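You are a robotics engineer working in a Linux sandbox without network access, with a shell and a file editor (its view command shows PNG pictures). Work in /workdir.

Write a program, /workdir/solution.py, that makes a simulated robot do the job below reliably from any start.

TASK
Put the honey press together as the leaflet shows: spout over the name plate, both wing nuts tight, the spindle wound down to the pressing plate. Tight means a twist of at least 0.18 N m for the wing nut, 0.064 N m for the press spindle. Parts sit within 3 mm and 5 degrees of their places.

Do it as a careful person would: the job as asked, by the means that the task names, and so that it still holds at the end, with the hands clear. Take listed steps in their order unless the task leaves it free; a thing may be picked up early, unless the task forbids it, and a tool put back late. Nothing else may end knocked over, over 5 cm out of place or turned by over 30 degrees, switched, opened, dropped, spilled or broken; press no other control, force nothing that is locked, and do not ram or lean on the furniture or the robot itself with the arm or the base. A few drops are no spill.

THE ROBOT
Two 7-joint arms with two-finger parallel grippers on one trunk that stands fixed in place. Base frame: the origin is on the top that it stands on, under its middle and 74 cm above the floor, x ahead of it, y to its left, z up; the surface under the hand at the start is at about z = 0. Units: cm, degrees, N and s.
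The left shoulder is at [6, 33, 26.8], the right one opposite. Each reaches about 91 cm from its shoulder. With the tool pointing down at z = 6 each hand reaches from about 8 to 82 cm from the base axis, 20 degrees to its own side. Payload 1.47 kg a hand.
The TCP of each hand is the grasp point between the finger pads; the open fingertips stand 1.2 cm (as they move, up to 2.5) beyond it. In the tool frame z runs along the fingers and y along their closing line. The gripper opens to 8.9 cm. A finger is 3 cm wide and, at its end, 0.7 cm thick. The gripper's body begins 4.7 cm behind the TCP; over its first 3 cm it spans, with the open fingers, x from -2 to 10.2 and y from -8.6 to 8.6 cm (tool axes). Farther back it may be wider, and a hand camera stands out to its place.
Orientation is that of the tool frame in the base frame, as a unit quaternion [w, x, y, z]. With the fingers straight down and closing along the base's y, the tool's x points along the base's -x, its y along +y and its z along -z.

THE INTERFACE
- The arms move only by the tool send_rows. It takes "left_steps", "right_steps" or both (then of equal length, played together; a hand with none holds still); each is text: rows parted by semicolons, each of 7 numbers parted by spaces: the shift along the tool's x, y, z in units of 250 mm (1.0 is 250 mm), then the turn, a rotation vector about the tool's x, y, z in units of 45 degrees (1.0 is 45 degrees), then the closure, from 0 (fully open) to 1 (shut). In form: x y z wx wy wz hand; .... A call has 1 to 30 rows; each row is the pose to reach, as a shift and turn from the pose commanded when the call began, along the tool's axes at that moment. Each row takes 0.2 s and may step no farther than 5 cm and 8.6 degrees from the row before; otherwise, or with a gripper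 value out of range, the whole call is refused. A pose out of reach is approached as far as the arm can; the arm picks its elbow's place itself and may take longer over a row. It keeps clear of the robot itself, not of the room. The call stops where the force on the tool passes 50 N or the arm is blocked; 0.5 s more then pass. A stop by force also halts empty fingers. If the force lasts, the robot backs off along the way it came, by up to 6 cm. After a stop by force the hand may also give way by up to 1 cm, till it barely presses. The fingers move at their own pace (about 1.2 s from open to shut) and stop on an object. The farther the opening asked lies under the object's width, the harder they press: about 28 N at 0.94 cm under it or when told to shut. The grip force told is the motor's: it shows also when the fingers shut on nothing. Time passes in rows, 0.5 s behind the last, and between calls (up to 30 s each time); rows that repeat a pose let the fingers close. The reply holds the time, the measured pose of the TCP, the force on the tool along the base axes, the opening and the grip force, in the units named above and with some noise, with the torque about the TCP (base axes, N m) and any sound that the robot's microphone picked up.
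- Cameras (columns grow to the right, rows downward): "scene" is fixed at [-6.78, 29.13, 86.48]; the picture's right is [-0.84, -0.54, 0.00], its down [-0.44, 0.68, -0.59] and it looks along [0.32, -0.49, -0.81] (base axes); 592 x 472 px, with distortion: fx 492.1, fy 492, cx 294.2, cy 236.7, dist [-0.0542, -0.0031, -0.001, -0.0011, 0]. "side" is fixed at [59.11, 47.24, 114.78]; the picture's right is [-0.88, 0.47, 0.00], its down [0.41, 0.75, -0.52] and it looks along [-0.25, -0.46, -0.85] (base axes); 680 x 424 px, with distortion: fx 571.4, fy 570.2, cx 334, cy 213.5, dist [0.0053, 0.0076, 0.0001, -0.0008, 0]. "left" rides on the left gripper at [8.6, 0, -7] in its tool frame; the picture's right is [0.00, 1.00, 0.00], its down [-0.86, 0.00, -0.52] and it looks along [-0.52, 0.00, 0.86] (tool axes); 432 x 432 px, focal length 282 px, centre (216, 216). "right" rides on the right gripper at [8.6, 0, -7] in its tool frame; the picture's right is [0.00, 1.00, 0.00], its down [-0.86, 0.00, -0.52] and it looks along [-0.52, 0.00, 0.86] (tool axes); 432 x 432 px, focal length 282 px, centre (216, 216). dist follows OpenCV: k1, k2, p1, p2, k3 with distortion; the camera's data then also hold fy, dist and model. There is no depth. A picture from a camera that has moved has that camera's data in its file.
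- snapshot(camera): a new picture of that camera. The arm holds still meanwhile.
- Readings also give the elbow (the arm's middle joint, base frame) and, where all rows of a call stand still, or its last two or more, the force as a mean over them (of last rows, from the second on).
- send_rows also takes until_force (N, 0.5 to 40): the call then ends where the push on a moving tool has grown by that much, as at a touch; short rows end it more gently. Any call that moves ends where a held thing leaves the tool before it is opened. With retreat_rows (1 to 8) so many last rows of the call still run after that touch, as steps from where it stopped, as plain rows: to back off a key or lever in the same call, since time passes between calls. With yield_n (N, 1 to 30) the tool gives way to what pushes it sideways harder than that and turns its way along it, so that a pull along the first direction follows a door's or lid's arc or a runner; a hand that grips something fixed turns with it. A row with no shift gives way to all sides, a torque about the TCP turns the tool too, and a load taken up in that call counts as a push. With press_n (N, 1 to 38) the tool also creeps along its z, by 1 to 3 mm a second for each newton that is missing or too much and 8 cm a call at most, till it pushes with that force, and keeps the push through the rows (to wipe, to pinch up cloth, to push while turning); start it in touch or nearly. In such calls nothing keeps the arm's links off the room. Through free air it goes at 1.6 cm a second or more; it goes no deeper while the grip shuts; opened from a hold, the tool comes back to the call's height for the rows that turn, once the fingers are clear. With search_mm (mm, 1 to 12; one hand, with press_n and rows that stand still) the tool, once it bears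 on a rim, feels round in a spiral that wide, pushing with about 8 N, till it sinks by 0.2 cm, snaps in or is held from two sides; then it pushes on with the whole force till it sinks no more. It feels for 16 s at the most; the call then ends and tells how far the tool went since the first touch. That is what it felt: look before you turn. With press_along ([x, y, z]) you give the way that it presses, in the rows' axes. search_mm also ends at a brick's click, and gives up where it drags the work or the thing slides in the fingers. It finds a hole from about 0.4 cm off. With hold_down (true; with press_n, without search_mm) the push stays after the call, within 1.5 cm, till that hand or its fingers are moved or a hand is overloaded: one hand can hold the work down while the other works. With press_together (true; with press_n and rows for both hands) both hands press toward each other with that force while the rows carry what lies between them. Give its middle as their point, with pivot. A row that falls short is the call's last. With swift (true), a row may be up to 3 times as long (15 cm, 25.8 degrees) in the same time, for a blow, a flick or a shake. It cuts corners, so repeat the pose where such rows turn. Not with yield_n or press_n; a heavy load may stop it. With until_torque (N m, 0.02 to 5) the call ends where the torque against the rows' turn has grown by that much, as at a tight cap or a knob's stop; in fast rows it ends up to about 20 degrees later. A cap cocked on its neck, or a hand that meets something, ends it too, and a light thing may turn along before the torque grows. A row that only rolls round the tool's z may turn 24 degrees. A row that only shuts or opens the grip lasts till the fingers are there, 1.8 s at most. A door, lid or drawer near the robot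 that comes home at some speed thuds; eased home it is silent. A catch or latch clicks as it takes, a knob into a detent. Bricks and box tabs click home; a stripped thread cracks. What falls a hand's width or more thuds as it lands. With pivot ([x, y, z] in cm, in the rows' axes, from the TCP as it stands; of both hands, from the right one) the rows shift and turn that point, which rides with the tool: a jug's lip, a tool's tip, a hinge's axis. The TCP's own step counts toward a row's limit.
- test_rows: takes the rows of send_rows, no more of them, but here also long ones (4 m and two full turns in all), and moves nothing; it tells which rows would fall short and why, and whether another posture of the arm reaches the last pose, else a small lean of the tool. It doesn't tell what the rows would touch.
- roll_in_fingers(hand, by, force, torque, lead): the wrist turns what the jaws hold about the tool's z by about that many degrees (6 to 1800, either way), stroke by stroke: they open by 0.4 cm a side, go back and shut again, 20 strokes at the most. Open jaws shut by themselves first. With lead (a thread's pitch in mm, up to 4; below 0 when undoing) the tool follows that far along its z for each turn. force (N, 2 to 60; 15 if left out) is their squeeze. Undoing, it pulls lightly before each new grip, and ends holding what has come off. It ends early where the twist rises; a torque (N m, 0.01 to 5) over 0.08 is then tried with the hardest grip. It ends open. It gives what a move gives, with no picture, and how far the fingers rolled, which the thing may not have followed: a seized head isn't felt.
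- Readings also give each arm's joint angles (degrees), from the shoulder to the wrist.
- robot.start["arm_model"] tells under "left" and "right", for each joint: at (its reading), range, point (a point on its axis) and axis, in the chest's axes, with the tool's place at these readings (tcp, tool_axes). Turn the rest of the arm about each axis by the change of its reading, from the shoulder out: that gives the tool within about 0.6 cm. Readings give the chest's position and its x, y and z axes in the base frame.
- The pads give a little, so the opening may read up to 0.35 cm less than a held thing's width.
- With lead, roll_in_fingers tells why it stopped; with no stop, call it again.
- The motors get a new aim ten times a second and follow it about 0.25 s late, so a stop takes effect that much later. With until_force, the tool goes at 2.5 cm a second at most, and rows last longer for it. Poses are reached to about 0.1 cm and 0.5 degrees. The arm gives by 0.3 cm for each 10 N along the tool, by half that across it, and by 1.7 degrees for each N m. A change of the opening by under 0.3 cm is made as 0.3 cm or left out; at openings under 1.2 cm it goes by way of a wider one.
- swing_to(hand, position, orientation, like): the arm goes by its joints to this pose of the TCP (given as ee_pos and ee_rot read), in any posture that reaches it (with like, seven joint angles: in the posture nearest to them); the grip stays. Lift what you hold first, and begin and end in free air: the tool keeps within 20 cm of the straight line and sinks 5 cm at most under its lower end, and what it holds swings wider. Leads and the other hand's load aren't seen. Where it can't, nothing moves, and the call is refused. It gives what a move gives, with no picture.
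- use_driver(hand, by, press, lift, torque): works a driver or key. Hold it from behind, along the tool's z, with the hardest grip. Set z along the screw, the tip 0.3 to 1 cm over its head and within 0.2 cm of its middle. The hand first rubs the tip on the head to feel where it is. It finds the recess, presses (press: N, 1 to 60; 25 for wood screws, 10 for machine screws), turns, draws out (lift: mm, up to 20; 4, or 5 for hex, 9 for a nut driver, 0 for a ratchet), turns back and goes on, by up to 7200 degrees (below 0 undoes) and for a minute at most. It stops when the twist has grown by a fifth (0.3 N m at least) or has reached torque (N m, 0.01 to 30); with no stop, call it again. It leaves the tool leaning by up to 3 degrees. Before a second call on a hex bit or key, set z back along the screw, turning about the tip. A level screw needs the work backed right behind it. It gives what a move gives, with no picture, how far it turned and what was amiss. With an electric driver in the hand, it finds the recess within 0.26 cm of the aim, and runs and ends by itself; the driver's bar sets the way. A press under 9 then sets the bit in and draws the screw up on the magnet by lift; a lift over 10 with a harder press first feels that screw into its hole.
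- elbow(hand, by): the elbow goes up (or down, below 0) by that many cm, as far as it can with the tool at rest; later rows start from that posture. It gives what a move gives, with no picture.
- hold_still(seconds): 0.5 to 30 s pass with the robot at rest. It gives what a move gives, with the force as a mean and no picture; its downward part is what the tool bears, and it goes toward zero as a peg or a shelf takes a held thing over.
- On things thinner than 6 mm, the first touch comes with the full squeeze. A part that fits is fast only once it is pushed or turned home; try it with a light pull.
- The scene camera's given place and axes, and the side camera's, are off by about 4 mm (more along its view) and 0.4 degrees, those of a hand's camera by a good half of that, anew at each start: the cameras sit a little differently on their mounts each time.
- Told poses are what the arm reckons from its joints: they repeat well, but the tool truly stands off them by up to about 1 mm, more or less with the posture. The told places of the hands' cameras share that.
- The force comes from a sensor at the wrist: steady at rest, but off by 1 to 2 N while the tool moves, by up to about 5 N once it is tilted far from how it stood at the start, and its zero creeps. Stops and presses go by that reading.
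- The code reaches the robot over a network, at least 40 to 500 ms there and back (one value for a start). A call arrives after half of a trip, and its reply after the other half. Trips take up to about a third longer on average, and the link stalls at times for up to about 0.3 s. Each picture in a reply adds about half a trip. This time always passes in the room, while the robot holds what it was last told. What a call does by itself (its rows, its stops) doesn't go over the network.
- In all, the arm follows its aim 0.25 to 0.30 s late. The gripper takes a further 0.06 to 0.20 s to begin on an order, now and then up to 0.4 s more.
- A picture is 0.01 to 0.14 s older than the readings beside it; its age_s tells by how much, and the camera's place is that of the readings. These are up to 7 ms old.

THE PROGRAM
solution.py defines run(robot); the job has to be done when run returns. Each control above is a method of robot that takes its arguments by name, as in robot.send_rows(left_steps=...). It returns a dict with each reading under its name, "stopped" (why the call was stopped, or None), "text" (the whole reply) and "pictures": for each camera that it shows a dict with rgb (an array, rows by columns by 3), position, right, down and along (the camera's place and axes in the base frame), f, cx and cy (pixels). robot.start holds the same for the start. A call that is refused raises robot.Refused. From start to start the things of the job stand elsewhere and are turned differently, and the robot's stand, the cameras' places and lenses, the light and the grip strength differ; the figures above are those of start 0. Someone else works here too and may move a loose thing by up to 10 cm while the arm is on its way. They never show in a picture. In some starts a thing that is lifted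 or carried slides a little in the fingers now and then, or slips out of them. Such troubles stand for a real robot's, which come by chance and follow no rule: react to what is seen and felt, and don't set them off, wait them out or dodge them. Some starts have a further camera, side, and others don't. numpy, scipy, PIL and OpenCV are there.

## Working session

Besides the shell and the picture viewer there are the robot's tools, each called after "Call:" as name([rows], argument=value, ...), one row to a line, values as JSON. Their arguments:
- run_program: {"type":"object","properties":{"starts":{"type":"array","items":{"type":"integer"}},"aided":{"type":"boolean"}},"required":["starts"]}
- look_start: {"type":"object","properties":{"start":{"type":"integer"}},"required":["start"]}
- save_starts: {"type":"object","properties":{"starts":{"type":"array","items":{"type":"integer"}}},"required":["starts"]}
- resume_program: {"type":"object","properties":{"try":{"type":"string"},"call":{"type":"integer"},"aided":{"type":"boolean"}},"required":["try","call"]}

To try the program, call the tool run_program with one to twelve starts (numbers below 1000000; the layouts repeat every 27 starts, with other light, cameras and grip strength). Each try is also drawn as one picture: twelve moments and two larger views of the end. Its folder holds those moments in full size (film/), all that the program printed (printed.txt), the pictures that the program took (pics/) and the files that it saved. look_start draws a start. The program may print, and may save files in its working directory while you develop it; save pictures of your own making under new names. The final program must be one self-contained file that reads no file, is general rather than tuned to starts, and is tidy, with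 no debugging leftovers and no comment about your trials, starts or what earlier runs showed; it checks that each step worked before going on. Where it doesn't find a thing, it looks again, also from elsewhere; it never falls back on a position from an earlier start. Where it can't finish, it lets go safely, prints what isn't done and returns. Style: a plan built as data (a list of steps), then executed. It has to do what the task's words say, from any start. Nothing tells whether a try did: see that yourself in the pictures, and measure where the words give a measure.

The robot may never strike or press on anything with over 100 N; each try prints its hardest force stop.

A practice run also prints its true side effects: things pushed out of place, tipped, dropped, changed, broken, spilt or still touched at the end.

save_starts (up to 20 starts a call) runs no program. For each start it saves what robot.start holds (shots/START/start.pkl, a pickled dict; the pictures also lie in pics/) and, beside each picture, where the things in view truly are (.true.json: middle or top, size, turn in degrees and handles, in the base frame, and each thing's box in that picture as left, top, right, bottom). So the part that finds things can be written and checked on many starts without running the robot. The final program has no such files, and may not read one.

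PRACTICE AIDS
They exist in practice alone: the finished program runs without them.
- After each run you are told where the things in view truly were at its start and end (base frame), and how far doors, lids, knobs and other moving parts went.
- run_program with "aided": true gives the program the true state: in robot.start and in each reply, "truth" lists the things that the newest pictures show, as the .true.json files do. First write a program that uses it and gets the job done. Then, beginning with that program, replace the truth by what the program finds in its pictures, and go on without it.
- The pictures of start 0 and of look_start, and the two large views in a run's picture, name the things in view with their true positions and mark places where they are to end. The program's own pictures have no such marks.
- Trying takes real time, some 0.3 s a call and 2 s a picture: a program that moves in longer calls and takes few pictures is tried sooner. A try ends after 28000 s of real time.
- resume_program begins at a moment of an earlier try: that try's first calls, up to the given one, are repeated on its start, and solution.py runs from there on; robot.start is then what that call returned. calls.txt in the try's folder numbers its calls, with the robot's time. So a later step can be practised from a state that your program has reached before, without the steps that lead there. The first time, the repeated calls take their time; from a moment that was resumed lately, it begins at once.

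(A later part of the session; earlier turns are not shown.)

```bash
cd /workdir && cat src/40_vision.py src/45_find.py src/50_arm.py src/60_hands.py
```

```text
# ---------------------------------------------------------------------------- pictures

def pick_up(image, pixels):
    """The image's values at an array of pixel places, which has three axes."""
    pixels = np.float32(pixels)
    return cv2.remap(image, pixels[..., 0], pixels[..., 1], cv2.INTER_LINEAR, borderMode=cv2.BORDER_REPLICATE)


def ramp(value, low, high):
    return np.clip((value - low) / (high - low), 0, 1)


def sort_colours(rgb):
    """How well each pixel matches each colour, judged against the green of the table."""
    red, green, blue = np.log(cv2.GaussianBlur(rgb, (0, 0), 0.8) + 8).transpose(2, 0, 1)
    a, b = red - green, blue - green
    greenish = (np.abs(a + b + 0.27) < 0.13) & (np.abs(a) < 0.25)
    a, b, light = (v - np.median(v[greenish] if greenish.any() else v) for v in (a, b, green))
    table = ramp(a + b, 0.14, 0.08) * ramp(b, -0.22, -0.12) * ramp(np.exp(red) - 8, 248, 238)
    grey = (1 - table) * ramp(a, 0.28, 0.2) * ramp(b, -0.1, -0.03)
    amber = ramp(b, -0.24, -0.4)
    wood = ramp(a, 0.14, 0.2) * ramp(b, -0.04, -0.1) * (1 - amber)
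    return {'other': 1 - table, 'grey': grey, 'black': grey * ramp(light, -0.15, -0.45), 'amber': amber,
            'wood': wood, 'yellow': amber + wood, 'red': ramp(a, 0.2, 0.35) * ramp(b, -0.18, -0.08)}


def stencil(shape, outlines):
    """A mask that is 1 within the hull of each set of pixel places."""
    mask = np.zeros(shape, np.uint8)
    for outline in outlines:
        cv2.fillConvexPoly(mask, cv2.convexHull(np.int32(np.clip(outline, -3000, 3000) * 16)), 1, shift=4)
    return mask


class View:
    """A picture from a hand camera, with the place that it was taken from."""

    def __init__(self, picture, arm):
        self.arm = arm
        self.rgb = np.float32(picture['rgb'])
        axes = Rotation.from_matrix(np.array([picture['right'], picture['down'], picture['along']]).T).as_matrix()
        self.told = pose(picture['position'], axes)
        self.tool = self.told @ inverse(CAMERA)
        self.focal, self.middle = picture['f'], np.array([picture['cx'], picture['cy']]) - 0.5
        self.size = np.array(self.rgb.shape[1::-1])
        smooth = cv2.GaussianBlur(self.rgb, (0, 0), 0.6)
        smooth /= np.median(smooth.reshape(-1, 3), 0).clip(70)
        self.contrast = smooth @ np.float32([[0.2, 0.9, 0.3], [0.3, -0.9, 0.3], [0.15, 0, -0.6]])
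        self.grain = 1.2 * np.median(np.linalg.norm(np.diff(self.contrast, axis=0), axis=2))
        self.colours = sort_colours(self.rgb)
        self.hand = placed(hand_solids(arm.opening), self.tool)
        self.clear = 1 - np.float32(stencil(self.rgb.shape[:2], [self.project(solid.corners) for solid in self.hand]))

    @property
    def camera(self):
        return self.told @ nudge(self.arm.mount)

    def pixels(self, points):
        """Where points given in the camera's frame show."""
        return self.focal * points[..., :2] / np.maximum(points[..., 2:], 0.5) + self.middle

    def project(self, points):
        return self.pixels(apply(inverse(self.camera), points))

    def inside(self, pixels, rim=2):
        return np.all((pixels > rim) & (pixels < self.size - 1 - rim), -1)

    def sees(self, points, others=()):
        """Which of the points are in the picture and not hidden."""
        seen = apply(inverse(self.camera), points)
        return self.inside(self.pixels(seen), 4) & (seen[:, 2] > 2) & ~concealed(self.camera[:3, 3], points, [*others, *self.hand])

    def outline(self, solids, T, others=(), step=5):
        """Visible edge points of solids at T (camera frame): in their frame, as pixels, their normals."""
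        eye = inverse(T)[:3, 3]
        spacing = step * max(np.linalg.norm(eye), 8) / self.focal
        points, tangents = map(np.concatenate, zip(*[solid.edges(eye, spacing) for solid in solids]))
        keep = self.sees(apply(self.camera @ T, points), others)
        for solid in solids:
            keep[keep] = ~solid.hides(eye, points[keep])
        pixels = self.pixels(apply(T, points[keep]))
        along = unit(self.pixels(apply(T, points[keep] + 0.01 * tangents[keep])) - pixels)
        return points[keep], pixels, along[:, ::-1] * [1, -1]

    def crossings(self, pixels, normals, reach):
        """The four clearest edges on each normal: how far off they lie, and how clear they are (0 to 1)."""
        steps = np.arange(-reach - 2, reach + 2.01, 0.5)
        line = pixels[:, None] + normals[:, None] * steps[:, None]
        aside = (normals[:, ::-1] * [1, -1])[:, None]
        profile = sum(pick_up(self.contrast, line + k * aside) for k in (-2, -1, 0, 1, 2)) / 5
        strength = np.linalg.norm(profile[:, 2:] - profile[:, :-2], axis=2)
        before, here, after = strength[:, :-2], strength[:, 1:-1], strength[:, 2:]
        offsets = steps[2:-2] + np.clip(0.25 * (before - after) / np.minimum(before - 2 * here + after, -1e-6), -0.5, 0.5)
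        above = np.where((here >= before) & (here > after), np.maximum(here - self.grain, 0), 0)
        best = np.argsort(-above, 1)[:, :4]
        above = np.take_along_axis(above, best, 1)
        return np.take_along_axis(offsets, best, 1), above / (above + 0.015 + 0.25 * above[:, :1])


@dataclass
class Fit:
    values: np.ndarray
    support: float      # how well the model's visible edges lie on edges of the pictures, 0 to 0.8
    count: int
    pose: np.ndarray = None
    score: float = 1.0  # how well the colours match, where they were looked at


def fit_edges(sights, leeway, reaches):
    """Finds the values that lay models on the edges of pictures.

    A sight is (view, solids, place, others): place(values) is the solids' pose in the camera's
    frame, and others may hide them. leeway tells how far from zero each value is likely to be.
    """
    leeway = np.array(leeway, float)
    values = np.zeros(len(leeway))
    for reach in reaches:
        found = []
        for view, solids, place, others in sights:
            points, pixels, normals = view.outline(solids, place(values), others)
            if len(points) > 3:
                moved = [view.pixels(apply(place(values + step), points)) - pixels for step in np.diag(leeway) * 1e-3]
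                found.append((np.sum(np.array(moved) * normals, 2).T * 1e3, *view.crossings(pixels, normals, reach)))
        if not found:
            return Fit(values, 0.0, 0)
        slope, offsets, clearness = map(np.concatenate, zip(*found))
        step = np.zeros(len(leeway))
        for scale in np.geomspace(reach * 0.6, max(0.6, reach * 0.2), 12):
            misses = offsets - (slope @ step)[:, None]
            belief = clearness * np.exp(-0.5 * (misses / scale) ** 2)
            weight = belief / (belief.sum(1, keepdims=True) + 0.25) / (2 * scale) ** 2
            matrix = slope.T @ (slope * weight.sum(1)[:, None]) + np.eye(len(leeway))
            step += 1.6 ** (scale > 1) * np.linalg.solve(matrix, slope.T @ np.sum(weight * misses, 1) - values / leeway - step)
        values = values + step * leeway
    support = np.mean(np.max(clearness * np.exp(-(misses / 1.2) ** 2), 1))
    return Fit(values, support, len(slope))


def fit_pose(views, solids, guess, leeway, reaches=(8, 4, 2), others=(), held=False):
    """Refines a pose, given in the base frame or, if held, in the tool's.

    leeway has six values: shifts and turns along the guess's own axes.
    """
    def sight(view):
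        start = inverse(view.camera) @ (view.tool @ guess if held else guess)
        return view, solids, lambda values: start @ nudge(values), others

    fit = fit_edges([sight(view) for view in views], np.maximum(leeway, 1e-4), reaches)
    fit.pose = guess @ nudge(fit.values)
    return fit


# ---------------------------------------------------------------------------- finding things

class Map:
    """A level grid on which several pictures are laid over each other. Known solids are left out."""

    def __init__(self, views, low, high, cell, known):
        self.views, self.low, self.cell, self.known = views, np.array(low), cell, known
        self.places = np.stack(np.meshgrid(*[np.arange(a, b, cell) for a, b in zip(low, high)]), -1)
        self.shape, self.sights = self.places.shape[:2], {}

    def sight(self, view, z):
        """Where the cells at height z show in a picture, and whether they do."""
        if (view, z) not in self.sights:
            eye = view.camera[:3, 3]
            points = apply(inverse(view.camera), np.dstack([self.places, np.full(self.shape, z)]))
            pixels = view.pixels(points)
            shadows = [eye[:2] + (c[:, :2] - eye[:2]) * (eye[2] - z) / (eye[2] - c[:, 2:].clip(z, eye[2] - 1))
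                       for c in (solid.corners for solid in self.known) if c[:, 2].max() > z - 0.2]
            hidden = stencil(self.shape, [(shadow - self.low) / self.cell for shadow in shadows])
            self.sights[view, z] = pixels, view.inside(pixels) * (points[..., 2] > 1) * (1 - hidden) * pick_up(view.clear, pixels)
        return self.sights[view, z]

    def layer(self, colour, z):
        """How well the cells at height z match a colour. One sight of the table rules out all 'other'."""
        sights = [self.sight(view, z) for view in self.views]
        match = np.array([pick_up(view.colours[colour], pixels) for view, (pixels, _) in zip(self.views, sights)])
        shows = np.array([shows for _, shows in sights])
        if colour == 'other':
            return np.float32(1 - np.max((1 - match) * shows, 0))
        return np.float32(np.sum(match * shows, 0) / (np.sum(shows, 0) + 0.05))

    def extent(self):
        """The corners of the table, as far as it shows."""
        table = ndimage.binary_opening(self.layer('other', 0) < 0.4, np.ones((5, 5)))
        labels, count = ndimage.label(table)
        if not count:
            raise Setback('the table is not in sight')
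        places = self.places[labels == 1 + np.bincount(labels[table] - 1).argmax()]
        return places.min(0), places.max(0)

    def clutter(self):
        """Tubes that cover the larger patches where something unknown hides the table."""
        shown = np.any([self.sight(view, 0)[1] > 0.5 for view in self.views], 0)
        hidden = ndimage.binary_closing((self.layer('other', 0) > 0.6) & shown, np.ones((3, 3)))
        sizes = cv2.distanceTransform(np.uint8(hidden), cv2.DIST_L2, 5) * self.cell
        tubes = []
        while sizes.max() > 2.3 and len(tubes) < 20:
            radius, middle = float(sizes.max()), self.places[np.unravel_index(sizes.argmax(), self.shape)]
            tubes.append(tube(radius + 0.7, (0, 15 if radius < 8 else 27), at=shift(*middle)))
            sizes[np.linalg.norm(self.places - middle, axis=2) < radius + 0.7] = 0
        return tubes

    def search(self, solids, lie, count):
        """The places where the pattern of these solids stands out best, as (score, pose)."""
        areas = {}
        for solid in placed(solids, lie.at):
            if solid.colour:
                areas.setdefault(solid.colour, []).append(solid.corners)
        levels = {colour: self.layer(colour, round(2 * np.percentile(np.concatenate(corners)[:, 2], 60)) / 2)
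                  for colour, corners in areas.items()}
        extent = np.hypot(*np.concatenate(sum(areas.values(), []))[:, :2].T).max()
        half = int((extent + 2) / self.cell)
        yaws = np.linspace(0, lie.period, math.ceil(lie.period / max(4, 30 / extent)) or 1, endpoint=False)
        scores = np.zeros((len(yaws), *self.shape), np.float32)
        for score, yaw in zip(scores, yaws):
            masks = {colour: stencil((2 * half + 1,) * 2, [apply(turn('z', yaw), c)[:, :2] / self.cell + half for c in corners])
                     for colour, corners in areas.items()}
            away = cv2.distanceTransform(1 - np.max(list(masks.values()), 0), cv2.DIST_L2, 5) * self.cell
            for colour, mask in masks.items():
                around = (away > 0.3) & (cv2.distanceTransform(1 - mask, cv2.DIST_L2, 5) * self.cell < 1.5)
                kernel = (mask - around * mask.sum() / max(around.sum(), 1)) / np.sum(list(masks.values()))
                score += cv2.filter2D(levels[colour], -1, np.float32(kernel), borderType=cv2.BORDER_REPLICATE)
        best = scores.max(0)
        peaks = np.argwhere((best == ndimage.maximum_filter(best, int(3 / self.cell))) & (best > 0.15))
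        return [(best[i, j], standing(*self.places[i, j], 0, yaws[scores[:, i, j].argmax()]) @ lie.at)
                for i, j in sorted(peaks, key=lambda peak: -best[tuple(peak)])[:count]]


def identify(area, kind, count=3):
    """The fits of a kind of thing on a map, best first."""
    fits = []
    for lie in LIES[kind]:
        for score, guess in area.search(SHAPES[kind], lie, count):
            fit = fit_pose(area.views, SHAPES[kind], guess, lie.leeway, others=area.known)
            fit.score = score
            fits.append(fit)
    return sorted(fits, key=lambda fit: -fit.score * fit.support)

# ---------------------------------------------------------------------------- driving the arms

class Arm:
    """One arm with its gripper and camera."""

    def __init__(self, robot, side, readings):
        self.robot, self.side, self.readings = robot, side, readings
        self.chain = Chain(robot.start['arm_model'][side], np.array(robot.start['chest position']))
        self.closure = 1 - self.reading('gripper_width') / WIDEST
        self.mount = np.zeros(6)            # how the camera truly sits, against what is told
        self.held, self.load = None, None   # the part in the fingers, and its pose in the tool's frame
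        self.grip = None

    def reading(self, name):
        return np.array(self.readings[f'{self.side}_{name}'], float)

    @property
    def tool(self):
        w, x, y, z = self.reading('ee_rot')
        return pose(self.reading('ee_pos'), Rotation.from_quat([x, y, z, w]).as_matrix())

    @property
    def joints(self):
        return self.reading('joint angles')

    @property
    def opening(self):
        return float(self.reading('gripper_width'))

    def call(self, control, **arguments):
        try:
            reply = getattr(self.robot, control)(**arguments)
        except self.robot.Refused as refusal:
            raise Setback(f'{control} was refused: {refusal}') from None
        self.readings.update(reply)
        return reply

    def send(self, rows, **options):
        """Sends rows, each a shift and a rotation vector along the tool's axes."""
        text = '; '.join(' '.join(f'{v:.5f}' for v in [*(row[:3] / 25), *(row[3:] / 45), np.clip(self.closure, 0, 1)])
                         for row in rows)
        return self.call('send_rows', **{f'{self.side}_steps': text}, **options)

    def glide(self, goal, step=3.0, **options):
        """Moves straight toward the goal; gives the last reply, which may tell of a stop."""
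        while True:
            move = difference(self.tool, goal)
            count = max(1, math.ceil(max(np.linalg.norm(move[:3]) / step, np.linalg.norm(move[3:]) / 8)))
            rows = [move * k / count for k in range(1, min(count, 30) + 1)]
            aim = self.tool @ nudge(rows[-1])
            reply = self.send(rows, **options)
            if count <= 30 or reply['stopped'] or apart(self.tool, aim)[0] > 1 or apart(self.tool, aim)[1] > 3:
                return reply

    def move(self, goal, step=3.0, exact=False):
        """Moves straight to the goal, and with exact corrects what is left over."""
        for _ in range(4):
            reply = self.glide(goal, step)
            distance, angle = apart(self.tool, goal)
            if reply['stopped']:
                raise Setback(f'the {self.side} arm was stopped: {reply["stopped"]}')
            if distance < (0.03 if exact else 0.3) and angle < (0.25 if exact else 1.2):
                return
        if distance > 0.3 or angle > 1.2:
            raise Setback(f'the {self.side} arm fell short')

    def feel(self, goal, step=1.0, force=6):
        """Moves straight toward the goal until it touches something; gives the way that is left."""
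        self.glide(goal, step, until_force=force)
        return apart(self.tool, goal)[0]

    def orbit(self, middle, angle, pitch, step=8, **options):
        """Turns the tool clockwise about the vertical through a point, sinking as on a thread."""
        tool, count = self.tool, math.ceil(angle / step)
        rows = []
        for part in np.arange(1, count + 1) / count * angle:
            goal = standing(*middle[:2], -pitch * part / 360, -part) @ shift(*-middle[:2]) @ tool
            rows.append(np.r_[difference(tool, goal)[:3], -part * tool[2, :3]])
        return self.send(rows, **options)

    def roll(self, angle):
        count = max(1, math.ceil(abs(angle) / 20))
        if self.send([np.r_[np.zeros(5), angle * k / count] for k in range(1, count + 1)])['stopped']:
            raise Setback(f'the {self.side} hand cannot turn')

    def swing(self, posture):
        """Goes by the joints to a posture, in pieces short enough to keep near a straight line."""
        start = self.joints
        path = self.chain.frames(np.linspace(start, posture, 21))[:, 7]
        chord = np.linspace(path[0, :3, 3], path[-1, :3, 3], 21)
        if np.linalg.norm(path[:, :3, 3] - chord, axis=1).max() > 14 or path[:, 2, 3].min() < chord[:, 2].min() - 3:
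            self.swing((start + posture) / 2)
            return self.swing(posture)
        x, y, z, w = Rotation.from_matrix(path[-1, :3, :3]).as_quat()
        reply = self.call('swing_to', hand=self.side, position=path[-1, :3, 3].tolist(),
                          orientation=[w, x, y, z], like=posture.tolist())
        if reply['stopped'] or np.abs(self.joints - posture).max() > 12:
            raise Setback(f'the {self.side} arm did not reach its posture')

    def open(self, width):
        self.closure = 1 - width / WIDEST
        self.send([np.zeros(6)])

    def rest(self, seconds=0.5):
        self.call('hold_still', seconds=seconds)

    def picture(self):
        self.rest()
        return View(self.call('snapshot', camera=self.side)['pictures'][self.side], self)



# ---------------------------------------------------------------------------- grips

@dataclass(eq=False)
class Grip:
    at: np.ndarray      # the tool's pose in the part's frame
    width: float        # of the part between the pads
    opening: float      # of the jaws on the way in and out
    cost: float = 0.0


def pinch(point, azimuth, tilt, depth, width):
    """The tool pose whose jaws close level along the azimuth and reach depth below the point.

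    The tool leans by tilt about the closing line; above 0, its camera is on the upper side.
    """
    c, s = math.cos(math.radians(tilt)), abs(math.sin(math.radians(tilt)))
    from_tip = max((depth - 1.5 * s) / c, min(depth / (c + s), 0.6))
    aside = math.copysign(1.5 - (depth - from_tip * c) / s, tilt) if s > 1e-6 else 0.0
    return shift(*point) @ turn('z', azimuth - 90) @ DOWN @ turn('y', tilt) \
        @ shift(aside, 0, from_tip - fingertip(width))


TILTS = (0, 15, -15, 30)


def wall_grips(radius, rim, depth, width, azimuths):
    return [Grip(pinch(apply(turn('z', a), np.array([radius, 0, rim - 0.8])), a + flip, tilt, depth - 0.8, width),
                 width, 2.6, abs(tilt) / 12) for a in azimuths for flip in (0, 180) for tilt in TILTS]


def upright_grips(kind):
    """The ways to hold a part that stands as it will in the press."""
    if kind == 'pan':
        return wall_grips(5.6, 3.0, 1.6, 0.4, [a for a in range(-150, 181, 15) if abs(a) > 25])
    if kind == 'basket':
        return wall_grips(4.03, 8.0, 2.1, 0.5, range(0, 360, 20))
    if kind == 'plate':
        return [Grip(pinch((0, 0, 3.8), a, tilt, 1.0, 2.2), 2.2, 4.2, abs(tilt) / 12)
                for a in range(0, 360, 20) for tilt in TILTS]
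    if kind == 'bar':
        return [Grip(pinch((x, 0, 0.9), a, tilt, 0.65, 3.0), 3.0, 5.0, abs(tilt) / 6 + abs(x) / 2)
                for a in (90, -90) for x in (0, -3, 3) for tilt in TILTS]
    if kind == 'nut':
        return [Grip(pinch((0, 0, 1.9), a, tilt, 1.0, 4.0), 4.0, 5.2, abs(tilt) / 12) for a in (0, 180) for tilt in TILTS]
    return [Grip(pinch((0, 0, 8.4), a, tilt, 1.0 + abs(tilt) / 50, 4.6), 4.6, 6.6, abs(tilt) / 12)
            for a in range(30, 390, 60) for tilt in TILTS]


def fitting_grips(kind, T):
    """The grips in which a part at the pose T can be taken straight to its place."""
    if lean(T) < 25:
        return upright_grips(kind)
    back, along = inverse(T), heading(T @ turn('y', -90))
    if kind == 'spindle':
        return [Grip(back @ pinch(apply(T, np.array([0, 0, 8.35])), along + 90, tilt, depth, 4.7), 4.7, 6.4,
                     abs(tilt - 40) / 20 + 2 - depth) for tilt in (50, 40, 30, 15, 0) for depth in (2.0, 1.4)]
    if kind == 'nut' and abs(T[2, 0]) < 0.17:
        return [Grip(back @ pinch(apply(T, np.array([0, 0, 1.8])), along - 90, tilt, 0.65, 4.0), 4.0, 5.2, (30 + tilt) / 30)
                for tilt in (-30, -20, -10, 0)]
    return []


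def rough_grips(kind, T):
    """Grips in which the pads meet a part at two places that face each other, however it lies."""
    solids, grips = SHAPES[kind], []
    middle = shift(*bulk(kind)[:, :3].mean(0))
    along = heading(T @ turn('y', -90)) if lean(T) > 25 else heading(T)
    for azimuth, tilt in itertools.product(range(0, 360, 15), (0, 15, -15, -30, 35, 50)):
        tool = middle @ pose(axes=(inverse(T) @ turn('z', along + azimuth) @ DOWN @ turn('y', tilt))[:3, :3])
        eye = (tool @ shift(z=-500))[:3, 3]
        x, y, z = apply(inverse(tool), np.concatenate([solid.edges(eye, 0.1)[0] for solid in solids])).T
        options = []
        for aside, tips in itertools.product(np.arange(-3, 3.1, 0.5), z.min() + np.arange(0.6, 3.5, 0.3)):
            between, well_on = (np.abs(x - aside) < 1.6) & (z < tips + 0.1), (np.abs(x - aside) < 1.2) & (z < tips - 0.3)
            if not well_on.any():
                continue
            low, high = y[between].min(), y[between].max()
            a, b = (np.c_[x, z][well_on & touches] for touches in (y < low + 0.06, y > high - 0.06))
            if len(a) and len(b) and high - low < 6:
                skew = np.linalg.norm(np.maximum(0, np.maximum(a.min(0) - b.max(0), b.min(0) - a.max(0)))) / (high - low)
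                both = np.r_[a, b]
                cost = 8 * skew + np.linalg.norm(both.mean(0)) / 2 + 0.3 / (0.2 + np.ptp(both, axis=0).max()) \
                    + np.hypot(aside - both[:, 0].mean(), tips - 0.8 - both[:, 1].mean()) / 2 + abs(tilt) / 60
                if skew < 0.2:
                    options.append(Grip(tool @ shift(aside, (low + high) / 2, tips - fingertip(high - low)),
                                        high - low, math.ceil(2 * (high - low + 0.8)) / 2, cost))
        grips += options
    return grips


def bulk(kind):
    """Spheres that enclose a part, for its clearance while it is carried."""
    def ring(radius, z, size):
        return [(radius * math.cos(a), radius * math.sin(a), z, size) for a in np.radians(np.arange(0, 360, 30))]

    return np.array({
        'pan': ring(4.6, 1.5, 1.7) + [(0, 0, 1.5, 1.6), (7.9, 0, 1.0, 1.0)],
        'basket': ring(3.0, 1.5, 1.7) + ring(3.0, 4, 1.7) + ring(3.0, 6.5, 1.7),
        'plate': ring(3.0, 0.6, 1.1) + [(0, 0, 1.2, 1.3)],
        'bar': [(x, 0, 1.0, 1.7) for x in np.linspace(-8.5, 8.5, 11)],
        'nut': [(0, 0, 0.8, 1.1), (1.3, 0, 1.4, 1.0), (-1.3, 0, 1.4, 1.0)],
        'spindle': ring(1.6, 8.4, 1.1) + [(0, 0, z, 0.7) for z in np.linspace(0.6, 7, 7)]}[kind])
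```

```bash
cd /workdir && cat src/65_move.py src/70_scout.py
```

```text
# ---------------------------------------------------------------------------- moving about

PARKED = {'left': np.array([-10.0, -20, 0, 95, 0, 105, 0]), 'right': np.array([90.0, 0, -90, 70, 0, 110, 0])}


class NoRoom(Setback):
    """The arm cannot get there and keep clear of the room."""


def kind_of(name):
    return name.split()[0]


def shape_of(name, T):
    return placed(SHAPES[kind_of(name)], T)


def lifted(T, spheres, height):
    """A pose raised, if need be, until the spheres that ride with it are above a height."""
    return shift(z=max(0, height - np.min(apply(T, spheres[:, :3])[:, 2] - spheres[:, 3]))) @ T


class Bench:
    """What is known of the room: the table's corner between two walls, the things and the clutter.

    Until it has been seen, the walls are taken to be as near as the arms allow, and the back of
    the table to be full of tall things.
    """

    def __init__(self):
        self.corner = np.array([64.0, -47.0])
        self.clutter = [box((45, 200), (-200, 200), (0, 28))]
        self.poses = {}

    def things(self, without=()):
        return self.clutter + [solid for name, T in self.poses.items() if name not in without for solid in shape_of(name, T)]

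    def travel_height(self):
        """The height above which the hand and its load clear the press."""
        return 3 + max([STUD_TOP + 1.2] + [solid.corners[:, 2].max() for name, T in self.poses.items()
                                           if name != 'leaflet' for solid in shape_of(name, T)])

    def solids(self, without=(), floor=0):
        x, y = self.corner
        return [box((-40, 200), (-200, 200), (-50, floor)), box((x, 300), (-300, 300), (0, 300)),
                box((-300, 300), (-300, y), (0, 300))] + self.things(without)


class Mover:
    """Takes one arm at a time to where it is needed, while the other is parked.

    The hand travels high, and goes straight down to its work and straight up from it.
    """

    def __init__(self, robot, bench):
        readings = dict(robot.start)
        self.bench = bench
        self.arms = [Arm(robot, side, readings) for side in ('right', 'left')]

    def other(self, arm):
        return self.arms[1 - self.arms.index(arm)]

    def rest_of_robot(self, arm, posture):
        other = self.other(arm)
        return np.concatenate([beads(*piece) for piece in MAST] + [other.chain.column, other.chain.body(posture, WIDEST)])

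    def room(self, arm, openings, without=()):
        return Room(self.bench.solids([*without, arm.held]), self.rest_of_robot(arm, PARKED[self.other(arm).side]), openings)

    def travel(self, arm, held, load, openings=None, parked=True):
        """The room for travel with a part at the pose load in the hand."""
        spheres = bulk(kind_of(held)) if held else np.zeros((0, 4))
        spheres[:, :3] = apply(load if held else np.eye(4), spheres[:, :3])
        other = self.other(arm)
        return Room(self.bench.solids([held], floor=10), self.rest_of_robot(arm, PARKED[other.side] if parked else other.joints),
                    openings or (arm.opening,), spheres)

    def rise(self, arm):
        up = lifted(arm.tool, self.travel(arm, arm.held, arm.load).hand, self.bench.travel_height())
        if apart(arm.tool, up)[0] > 0.5:
            arm.move(up, step=2)

    def swing(self, arm, posture, room):
        way = arm.chain.way(arm.joints, posture, room, tilt=20 if arm.held else 180)
        if way is None:
            raise NoRoom(f'there is no clear way for the {arm.side} arm')
        for q in way:
            arm.swing(q)

    def park(self, arm):
        if np.abs(arm.joints - PARKED[arm.side]).max() > 12:
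            self.rise(arm)
            self.swing(arm, PARKED[arm.side], self.travel(arm, arm.held, arm.load, parked=False))

    def plan(self, arm, routes, openings=None, without=(), carrying=None):
        """The routes that this arm can run, best first. Each gains two corners at the height for
        travel: one well clear of the walls, and one straight above its beginning.

        With carrying, a (part, load, posture), the plan is for a later moment.
        """
        if not routes:
            return []
        if carrying is None:
            self.rise(arm)
        held, load, posture = carrying or (arm.held, arm.load, arm.joints)
        travel, height = self.travel(arm, held, load, openings), self.bench.travel_height()
        tops = np.array([lifted(route.corners[0], travel.hand, height) for route in routes])
        entries = np.array([shift(-x, y) @ tops for x in (0, 2) for y in (0, 2)])
        first = np.argmax([travel.hand_gap(tools) >= 0 for tools in entries], 0)
        routes = [Route([entries[first[k], k], tops[k], *route.corners], route.cost, route.choice)
                  for k, route in enumerate(routes)]
        return solve(arm.chain, posture, routes, self.room(arm, openings or (arm.opening,), without), travel)

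    def start(self, arm, routes):
        """Brings the arm above the beginning of the first planned route that it can get to."""
        self.park(self.other(arm))
        tried = []
        for route in routes:
            if len(tried) < 6 and all(np.abs(route.posture - posture).max() > 25 for posture in tried):
                tried.append(route.posture)
                with contextlib.suppress(NoRoom):
                    if route.straight:
                        arm.move(route.corners[0])
                    else:
                        self.swing(arm, route.posture, self.travel(arm, arm.held, arm.load))
                    arm.move(route.corners[1])
                    return route
        raise NoRoom(f'the {arm.side} arm has no room')

    def go(self, arm, routes, openings=None, without=()):
        return self.start(arm, self.plan(arm, routes, openings, without))

    def look(self, arm, point, distances, tilts, azimuths, spots=None, without=()):
        """Takes a picture of a point. The choices are dicts of value: cost; spots should be in sight."""
        routes = []
        for (distance, a), (tilt, b), (azimuth, c) in itertools.product(distances.items(), tilts.items(), azimuths.items()):
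            tool = viewpoint(point, azimuth, tilt, distance)
            hidden = 0 if spots is None else np.mean(concealed((tool @ CAMERA)[:3, 3], spots, self.bench.things(without)))
            routes.append(Route([tool], a + b + c + 8 * hidden))
        arm.move(self.go(arm, routes).corners[-1], step=2)
        return arm.picture()


def viewpoint(point, azimuth, tilt, distance):
    """The tool pose that shows a point a little above the picture's middle, clear of the fingers."""
    sight = np.array([-math.sin(math.radians(24)), 0, math.cos(math.radians(24))])
    return shift(*point) @ turn('z', azimuth + 180) @ DOWN @ turn('y', tilt) @ shift(*-(CAMERA[:3, 3] + distance * sight))


def around(azimuth):
    """Azimuths to choose from, with their costs."""
    return {azimuth + aside: abs(aside) / 25 for aside in (0, 30, -30, 60, -60)}


# ---------------------------------------------------------------------------- looking about

STATIONS = [(33, -32, 180), (33, 8, 180), (30, 22, 90), (30, -5, 0), (36, -30, 0), (26, -52, -30)]
LARGE = ('leaflet', 'rest', 'basket', 'pan', 'plate', 'bar')
SMALL = ('spindle', 'nut 1', 'nut 2')
FIRM = 0.27         # the least support that a fit from close by must have


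class Scout:
    """Keeps the bench up to date by looking."""

    def __init__(self, mover):
        self.mover, self.bench, self.poses = mover, mover.bench, mover.bench.poses
        self.mounted = set()        # the parts that are on the press and move with it
        self.calibrated, self.surveys = set(), 0
        feet = [arm.chain.shoulder[:2] for arm in mover.arms] + [(0, 0)]
        self.robot = [tube(radius, span, at=shift(*foot)) for foot in feet for radius, span in ((6.8, (0, 2)), (5, (0, 22)))]

    def area(self, views, cell, middle=None, radius=None, without=()):
        x, y = self.bench.corner
        low, high = np.array([1, y + 0.5]), np.array([x - 0.5, 52])
        if middle is not None:
            low, high = np.maximum(low, middle[:2] - radius), np.minimum(high, middle[:2] + radius)
        return Map(views, low, high, cell, self.robot + self.bench.things(without))

    def survey(self):
        """Looks over the whole table, each time from other places, and finds all that is loose."""
        arm, views = self.mover.arms[0], []
        arm.open(WIDEST)
        aside = 5 * math.sin(2.3 * self.surveys)
        for x, y, azimuth in STATIONS:
            point = (x - aside, max(y + aside, self.bench.corner[1] + 15), 0)
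            with contextlib.suppress(NoRoom):
                views.append(self.mover.look(arm, point, {52: 0, 46: 1}, {24: 0, 12: 0.7}, around(azimuth + 4 * aside)))
            if views and 'frame' not in self.poses:
                low, high = Map(views, (0, -90), (95, 40), 0.4, []).extent()
                self.bench.corner = np.array([max(high[0], self.bench.corner[0]), min(low[1], self.bench.corner[1])])
        self.surveys += 1
        self.find_frame(views)
        if arm not in self.calibrated:
            views += self.calibrate(arm)
        self.find_loose(views)

    def find_frame(self, views):
        area = self.area(views, 0.4)
        area.known = self.robot
        fits = identify(area, 'frame')
        if not fits or fits[0].score < 0.3:
            raise Setback('the frame is not in sight')
        old = self.poses.setdefault('frame', fits[0].pose)
        self.move_press(min((fits[0].pose @ turn('z', a) for a in (0, 180)), key=lambda T: apart(old, T)[1]))

    def move_press(self, frame):
        change = frame @ inverse(self.poses['frame'])
        for name in self.mounted | {'frame'}:
            self.poses[name] = change @ self.poses[name]

    def find_loose(self, views):
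        def merit(fit):
            return fit.score * fit.support / (1 + (apart(fit.pose, self.poses['frame'])[0] / 60) ** 2)

        self.bench.clutter = []
        for name in set(LARGE + SMALL) - self.mounted:
            self.poses.pop(name, None)
        for names, cell in ((LARGE, 0.4), (SMALL, 0.25)):
            for name in names:
                if name not in self.mounted:
                    fits = [fit for fit in identify(self.area(views, cell), kind_of(name)) if merit(fit) > 0.06]
                    if fits:
                        self.poses[name] = max(fits, key=merit).pose
            self.bench.clutter = self.bench.clutter or self.area(views, 0.4).clutter()
        if 'pan' in self.poses.keys() - self.mounted:
            self.find_spout(views)

    def find_spout(self, views):
        guesses = [self.poses['pan'] @ turn('z', yaw) for yaw in range(0, 360, 4)]
        along = np.array([(x, y, 1.3) for y in (0, -1.2, 1.2) for x in (6.8, 7.4, 8.0, 8.5)])
        points = np.concatenate([apply(T, along) for T in guesses])
        hiders = self.robot + self.bench.things(['pan']) + shape_of('pan', guesses[0])[:1]
        shows = np.array([view.sees(points, hiders) for view in views])
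        match = np.array([pick_up(view.colours['grey'], view.project(points)[None])[0] for view in views])
        grey = (np.sum(match * shows, 0) / (np.sum(shows, 0) + 0.05)).reshape(len(guesses), 3, -1).mean(2)
        self.poses['pan'] = guesses[ndimage.uniform_filter1d(grey @ [1, -0.5, -0.5], 3, mode='wrap').argmax()]

    def calibrate(self, arm):
        """Looks at the frame from four sides and finds from that how the camera sits on the hand."""
        views, frame = [], self.poses['frame']
        for azimuth in (-90, 0, 90, 180):
            with contextlib.suppress(NoRoom):
                views.append(self.mover.look(arm, apply(frame, np.array([0, 0, 4])), {30: 0, 35: 1}, {0: 0, 10: 1}, around(azimuth)))
        solids, others = SHAPES['frame'], [solid for name in self.mounted for solid in shape_of(name, self.poses[name])]
        sights = [(view, solids, lambda v, told=view.told: inverse(told @ nudge(v[:6])) @ frame @ nudge(v[6:]), others)
                  for view in views]
        fit = fit_edges(sights, (0.15, 0.15, 0.2, 0.2, 0.2, 0.15, 0.6, 0.6, 0.03, 0.05, 0.05, 2), (8, 4, 2, 2))
        if len(views) < 3 or fit.support < FIRM:
            raise Setback('the frame does not show clearly from all sides')
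        arm.mount = fit.values[:6]
        self.calibrated.add(arm)
        self.move_press(frame @ nudge(fit.values[6:]))
        return views

    def name_plate(self):
        """Turns the frame's pose so that the name plate is on its -x side."""
        arm = self.mover.arms[0]
        face = np.array([(-6.75, y, 1.1) for y in [*np.linspace(-3, 3, 12), *np.linspace(4.2, 6, 6), *np.linspace(-6, -4.2, 6)]])
        sides = sorted((self.poses['frame'] @ turn('z', a) for a in (0, 180)), key=lambda T: -T[0, 0])
        for side in sides:
            points = apply(side, face)
            choices = {heading(side) + 180 + aside: abs(aside) / 40 for aside in (0, 20, -20, 40, -40)}
            with contextlib.suppress(NoRoom):
                view = self.mover.look(arm, points.mean(0), {28: 0, 34: 0.5}, {0: 0, 10: 1}, choices, points)
                shows = view.sees(points, self.bench.things())
                green = pick_up(view.rgb, view.project(points)[None])[0, :, 1]
                middle, flanks = green[:12][shows[:12]], green[12:][shows[12:]]
                if min(len(middle), len(flanks)) > 3 and np.median(middle) > 1.35 * np.median(flanks):
                    self.poses['frame'] = side
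                    return
        raise Setback('the name plate is not in sight')

    def pose_of(self, name):
        if name not in self.poses:
            raise Setback(f'the {kind_of(name)} is not in sight')
        return self.poses[name]

    def close_views(self, name, distance):
        """Two pictures of a part from different sides, by the first arm that has room for them."""
        middle = apply(self.pose_of(name), bulk(kind_of(name))[:, :3]).mean(0)
        spots = middle + np.c_[np.r_[circle(1.5, 4), [(0, 0)]], np.full(5, 0.5)]
        distances, tilts = {distance: 0, distance + 5: 1, distance + 11: 2}, {0: 0, 15: 0.7}
        for arm in self.mover.arms:
            with contextlib.suppress(NoRoom):
                first = self.mover.look(arm, middle, distances, tilts, dict.fromkeys(range(0, 360, 45), 0), spots, [name])
                azimuths = {heading(arm.tool) + a: (180 - abs(a)) / 60 for a in (180, 135, -135, 90, -90, 60, -60)}
                views = [first, self.mover.look(arm, middle, distances, tilts, azimuths, spots, [name])]
                if arm not in self.calibrated:
                    self.calibrate(arm)
                return middle, views
        raise NoRoom(f'no arm has room to look at the {kind_of(name)}')

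    def inspect(self, name):
        """Finds from close by how a small part lies."""
        middle, views = self.close_views(name, 18 if kind_of(name) == 'nut' else 22)
        area = self.area(views, 0.15, middle, 9, [name])
        fits = identify(area, kind_of(name), 2)
        if not fits or fits[0].support < FIRM:
            raise Setback(f'the {kind_of(name)} is no longer where it was')
        self.poses[name] = fits[0].pose

    def hiders(self, views, without):
        """What may hide a thing in these pictures: the other things, and what the hand holds."""
        arm = views[0].arm
        held = shape_of(arm.held, arm.tool @ arm.load) if arm.held else []
        return held + self.bench.things([*without, *(arm.held for arm in self.mover.arms)])

    def refit(self, name, views, leeway, reaches=(12, 5, 2)):
        """Corrects the pose of a thing that should be about where it was. leeway is along the base axes."""
        T = self.pose_of(name)
        leeway = np.sqrt(np.reshape(leeway, (2, 3)) ** 2 @ T[:3, :3] ** 2).ravel()
        fit = fit_pose(views, SHAPES[kind_of(name)], T, leeway, reaches, self.hiders(views, [name]))
        if fit.support < FIRM or apart(T, fit.pose)[0] > 1:
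            raise Setback(f'the {kind_of(name)} is no longer where it was')
        self.poses[name] = fit.pose
        return fit.pose

    def refit_press(self, views, reaches=(12, 5, 2)):
        """Corrects the pose of the frame, together with all that is on it."""
        names, T = self.mounted | {'frame'}, self.poses['frame']
        solids = [solid for name in sorted(names) for solid in shape_of(name, inverse(T) @ self.poses[name])]
        fit = fit_pose(views, solids, standing(*T[:2, 3], 0, heading(T)), (0.3, 0.3, 0.08, 0.12, 0.12, 1), reaches,
                       self.hiders(views, names))
        if fit.support < FIRM or apart(T, fit.pose)[0] > 1:
            raise Setback('the frame is no longer where it was')
        self.move_press(fit.pose)

    def in_hand(self, arm, view):
        """Finds how the held part sits in the fingers, even if it has slid in them."""
        pads = shift(z=fingertip(arm.opening) - 0.7)
        solids, others = shape_of(arm.held, inverse(pads) @ arm.load), self.bench.things([arm.held])
        fit = fit_pose([view], solids, pads, (0.15, 0.05, 0.15, 1.5, 4, 2), (12, 5, 2), others, held=True)
        if fit.support < FIRM:
            raise Setback(f'the {kind_of(arm.held)} does not sit in the fingers as it should')
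        arm.load = fit.pose @ inverse(pads) @ arm.load
```

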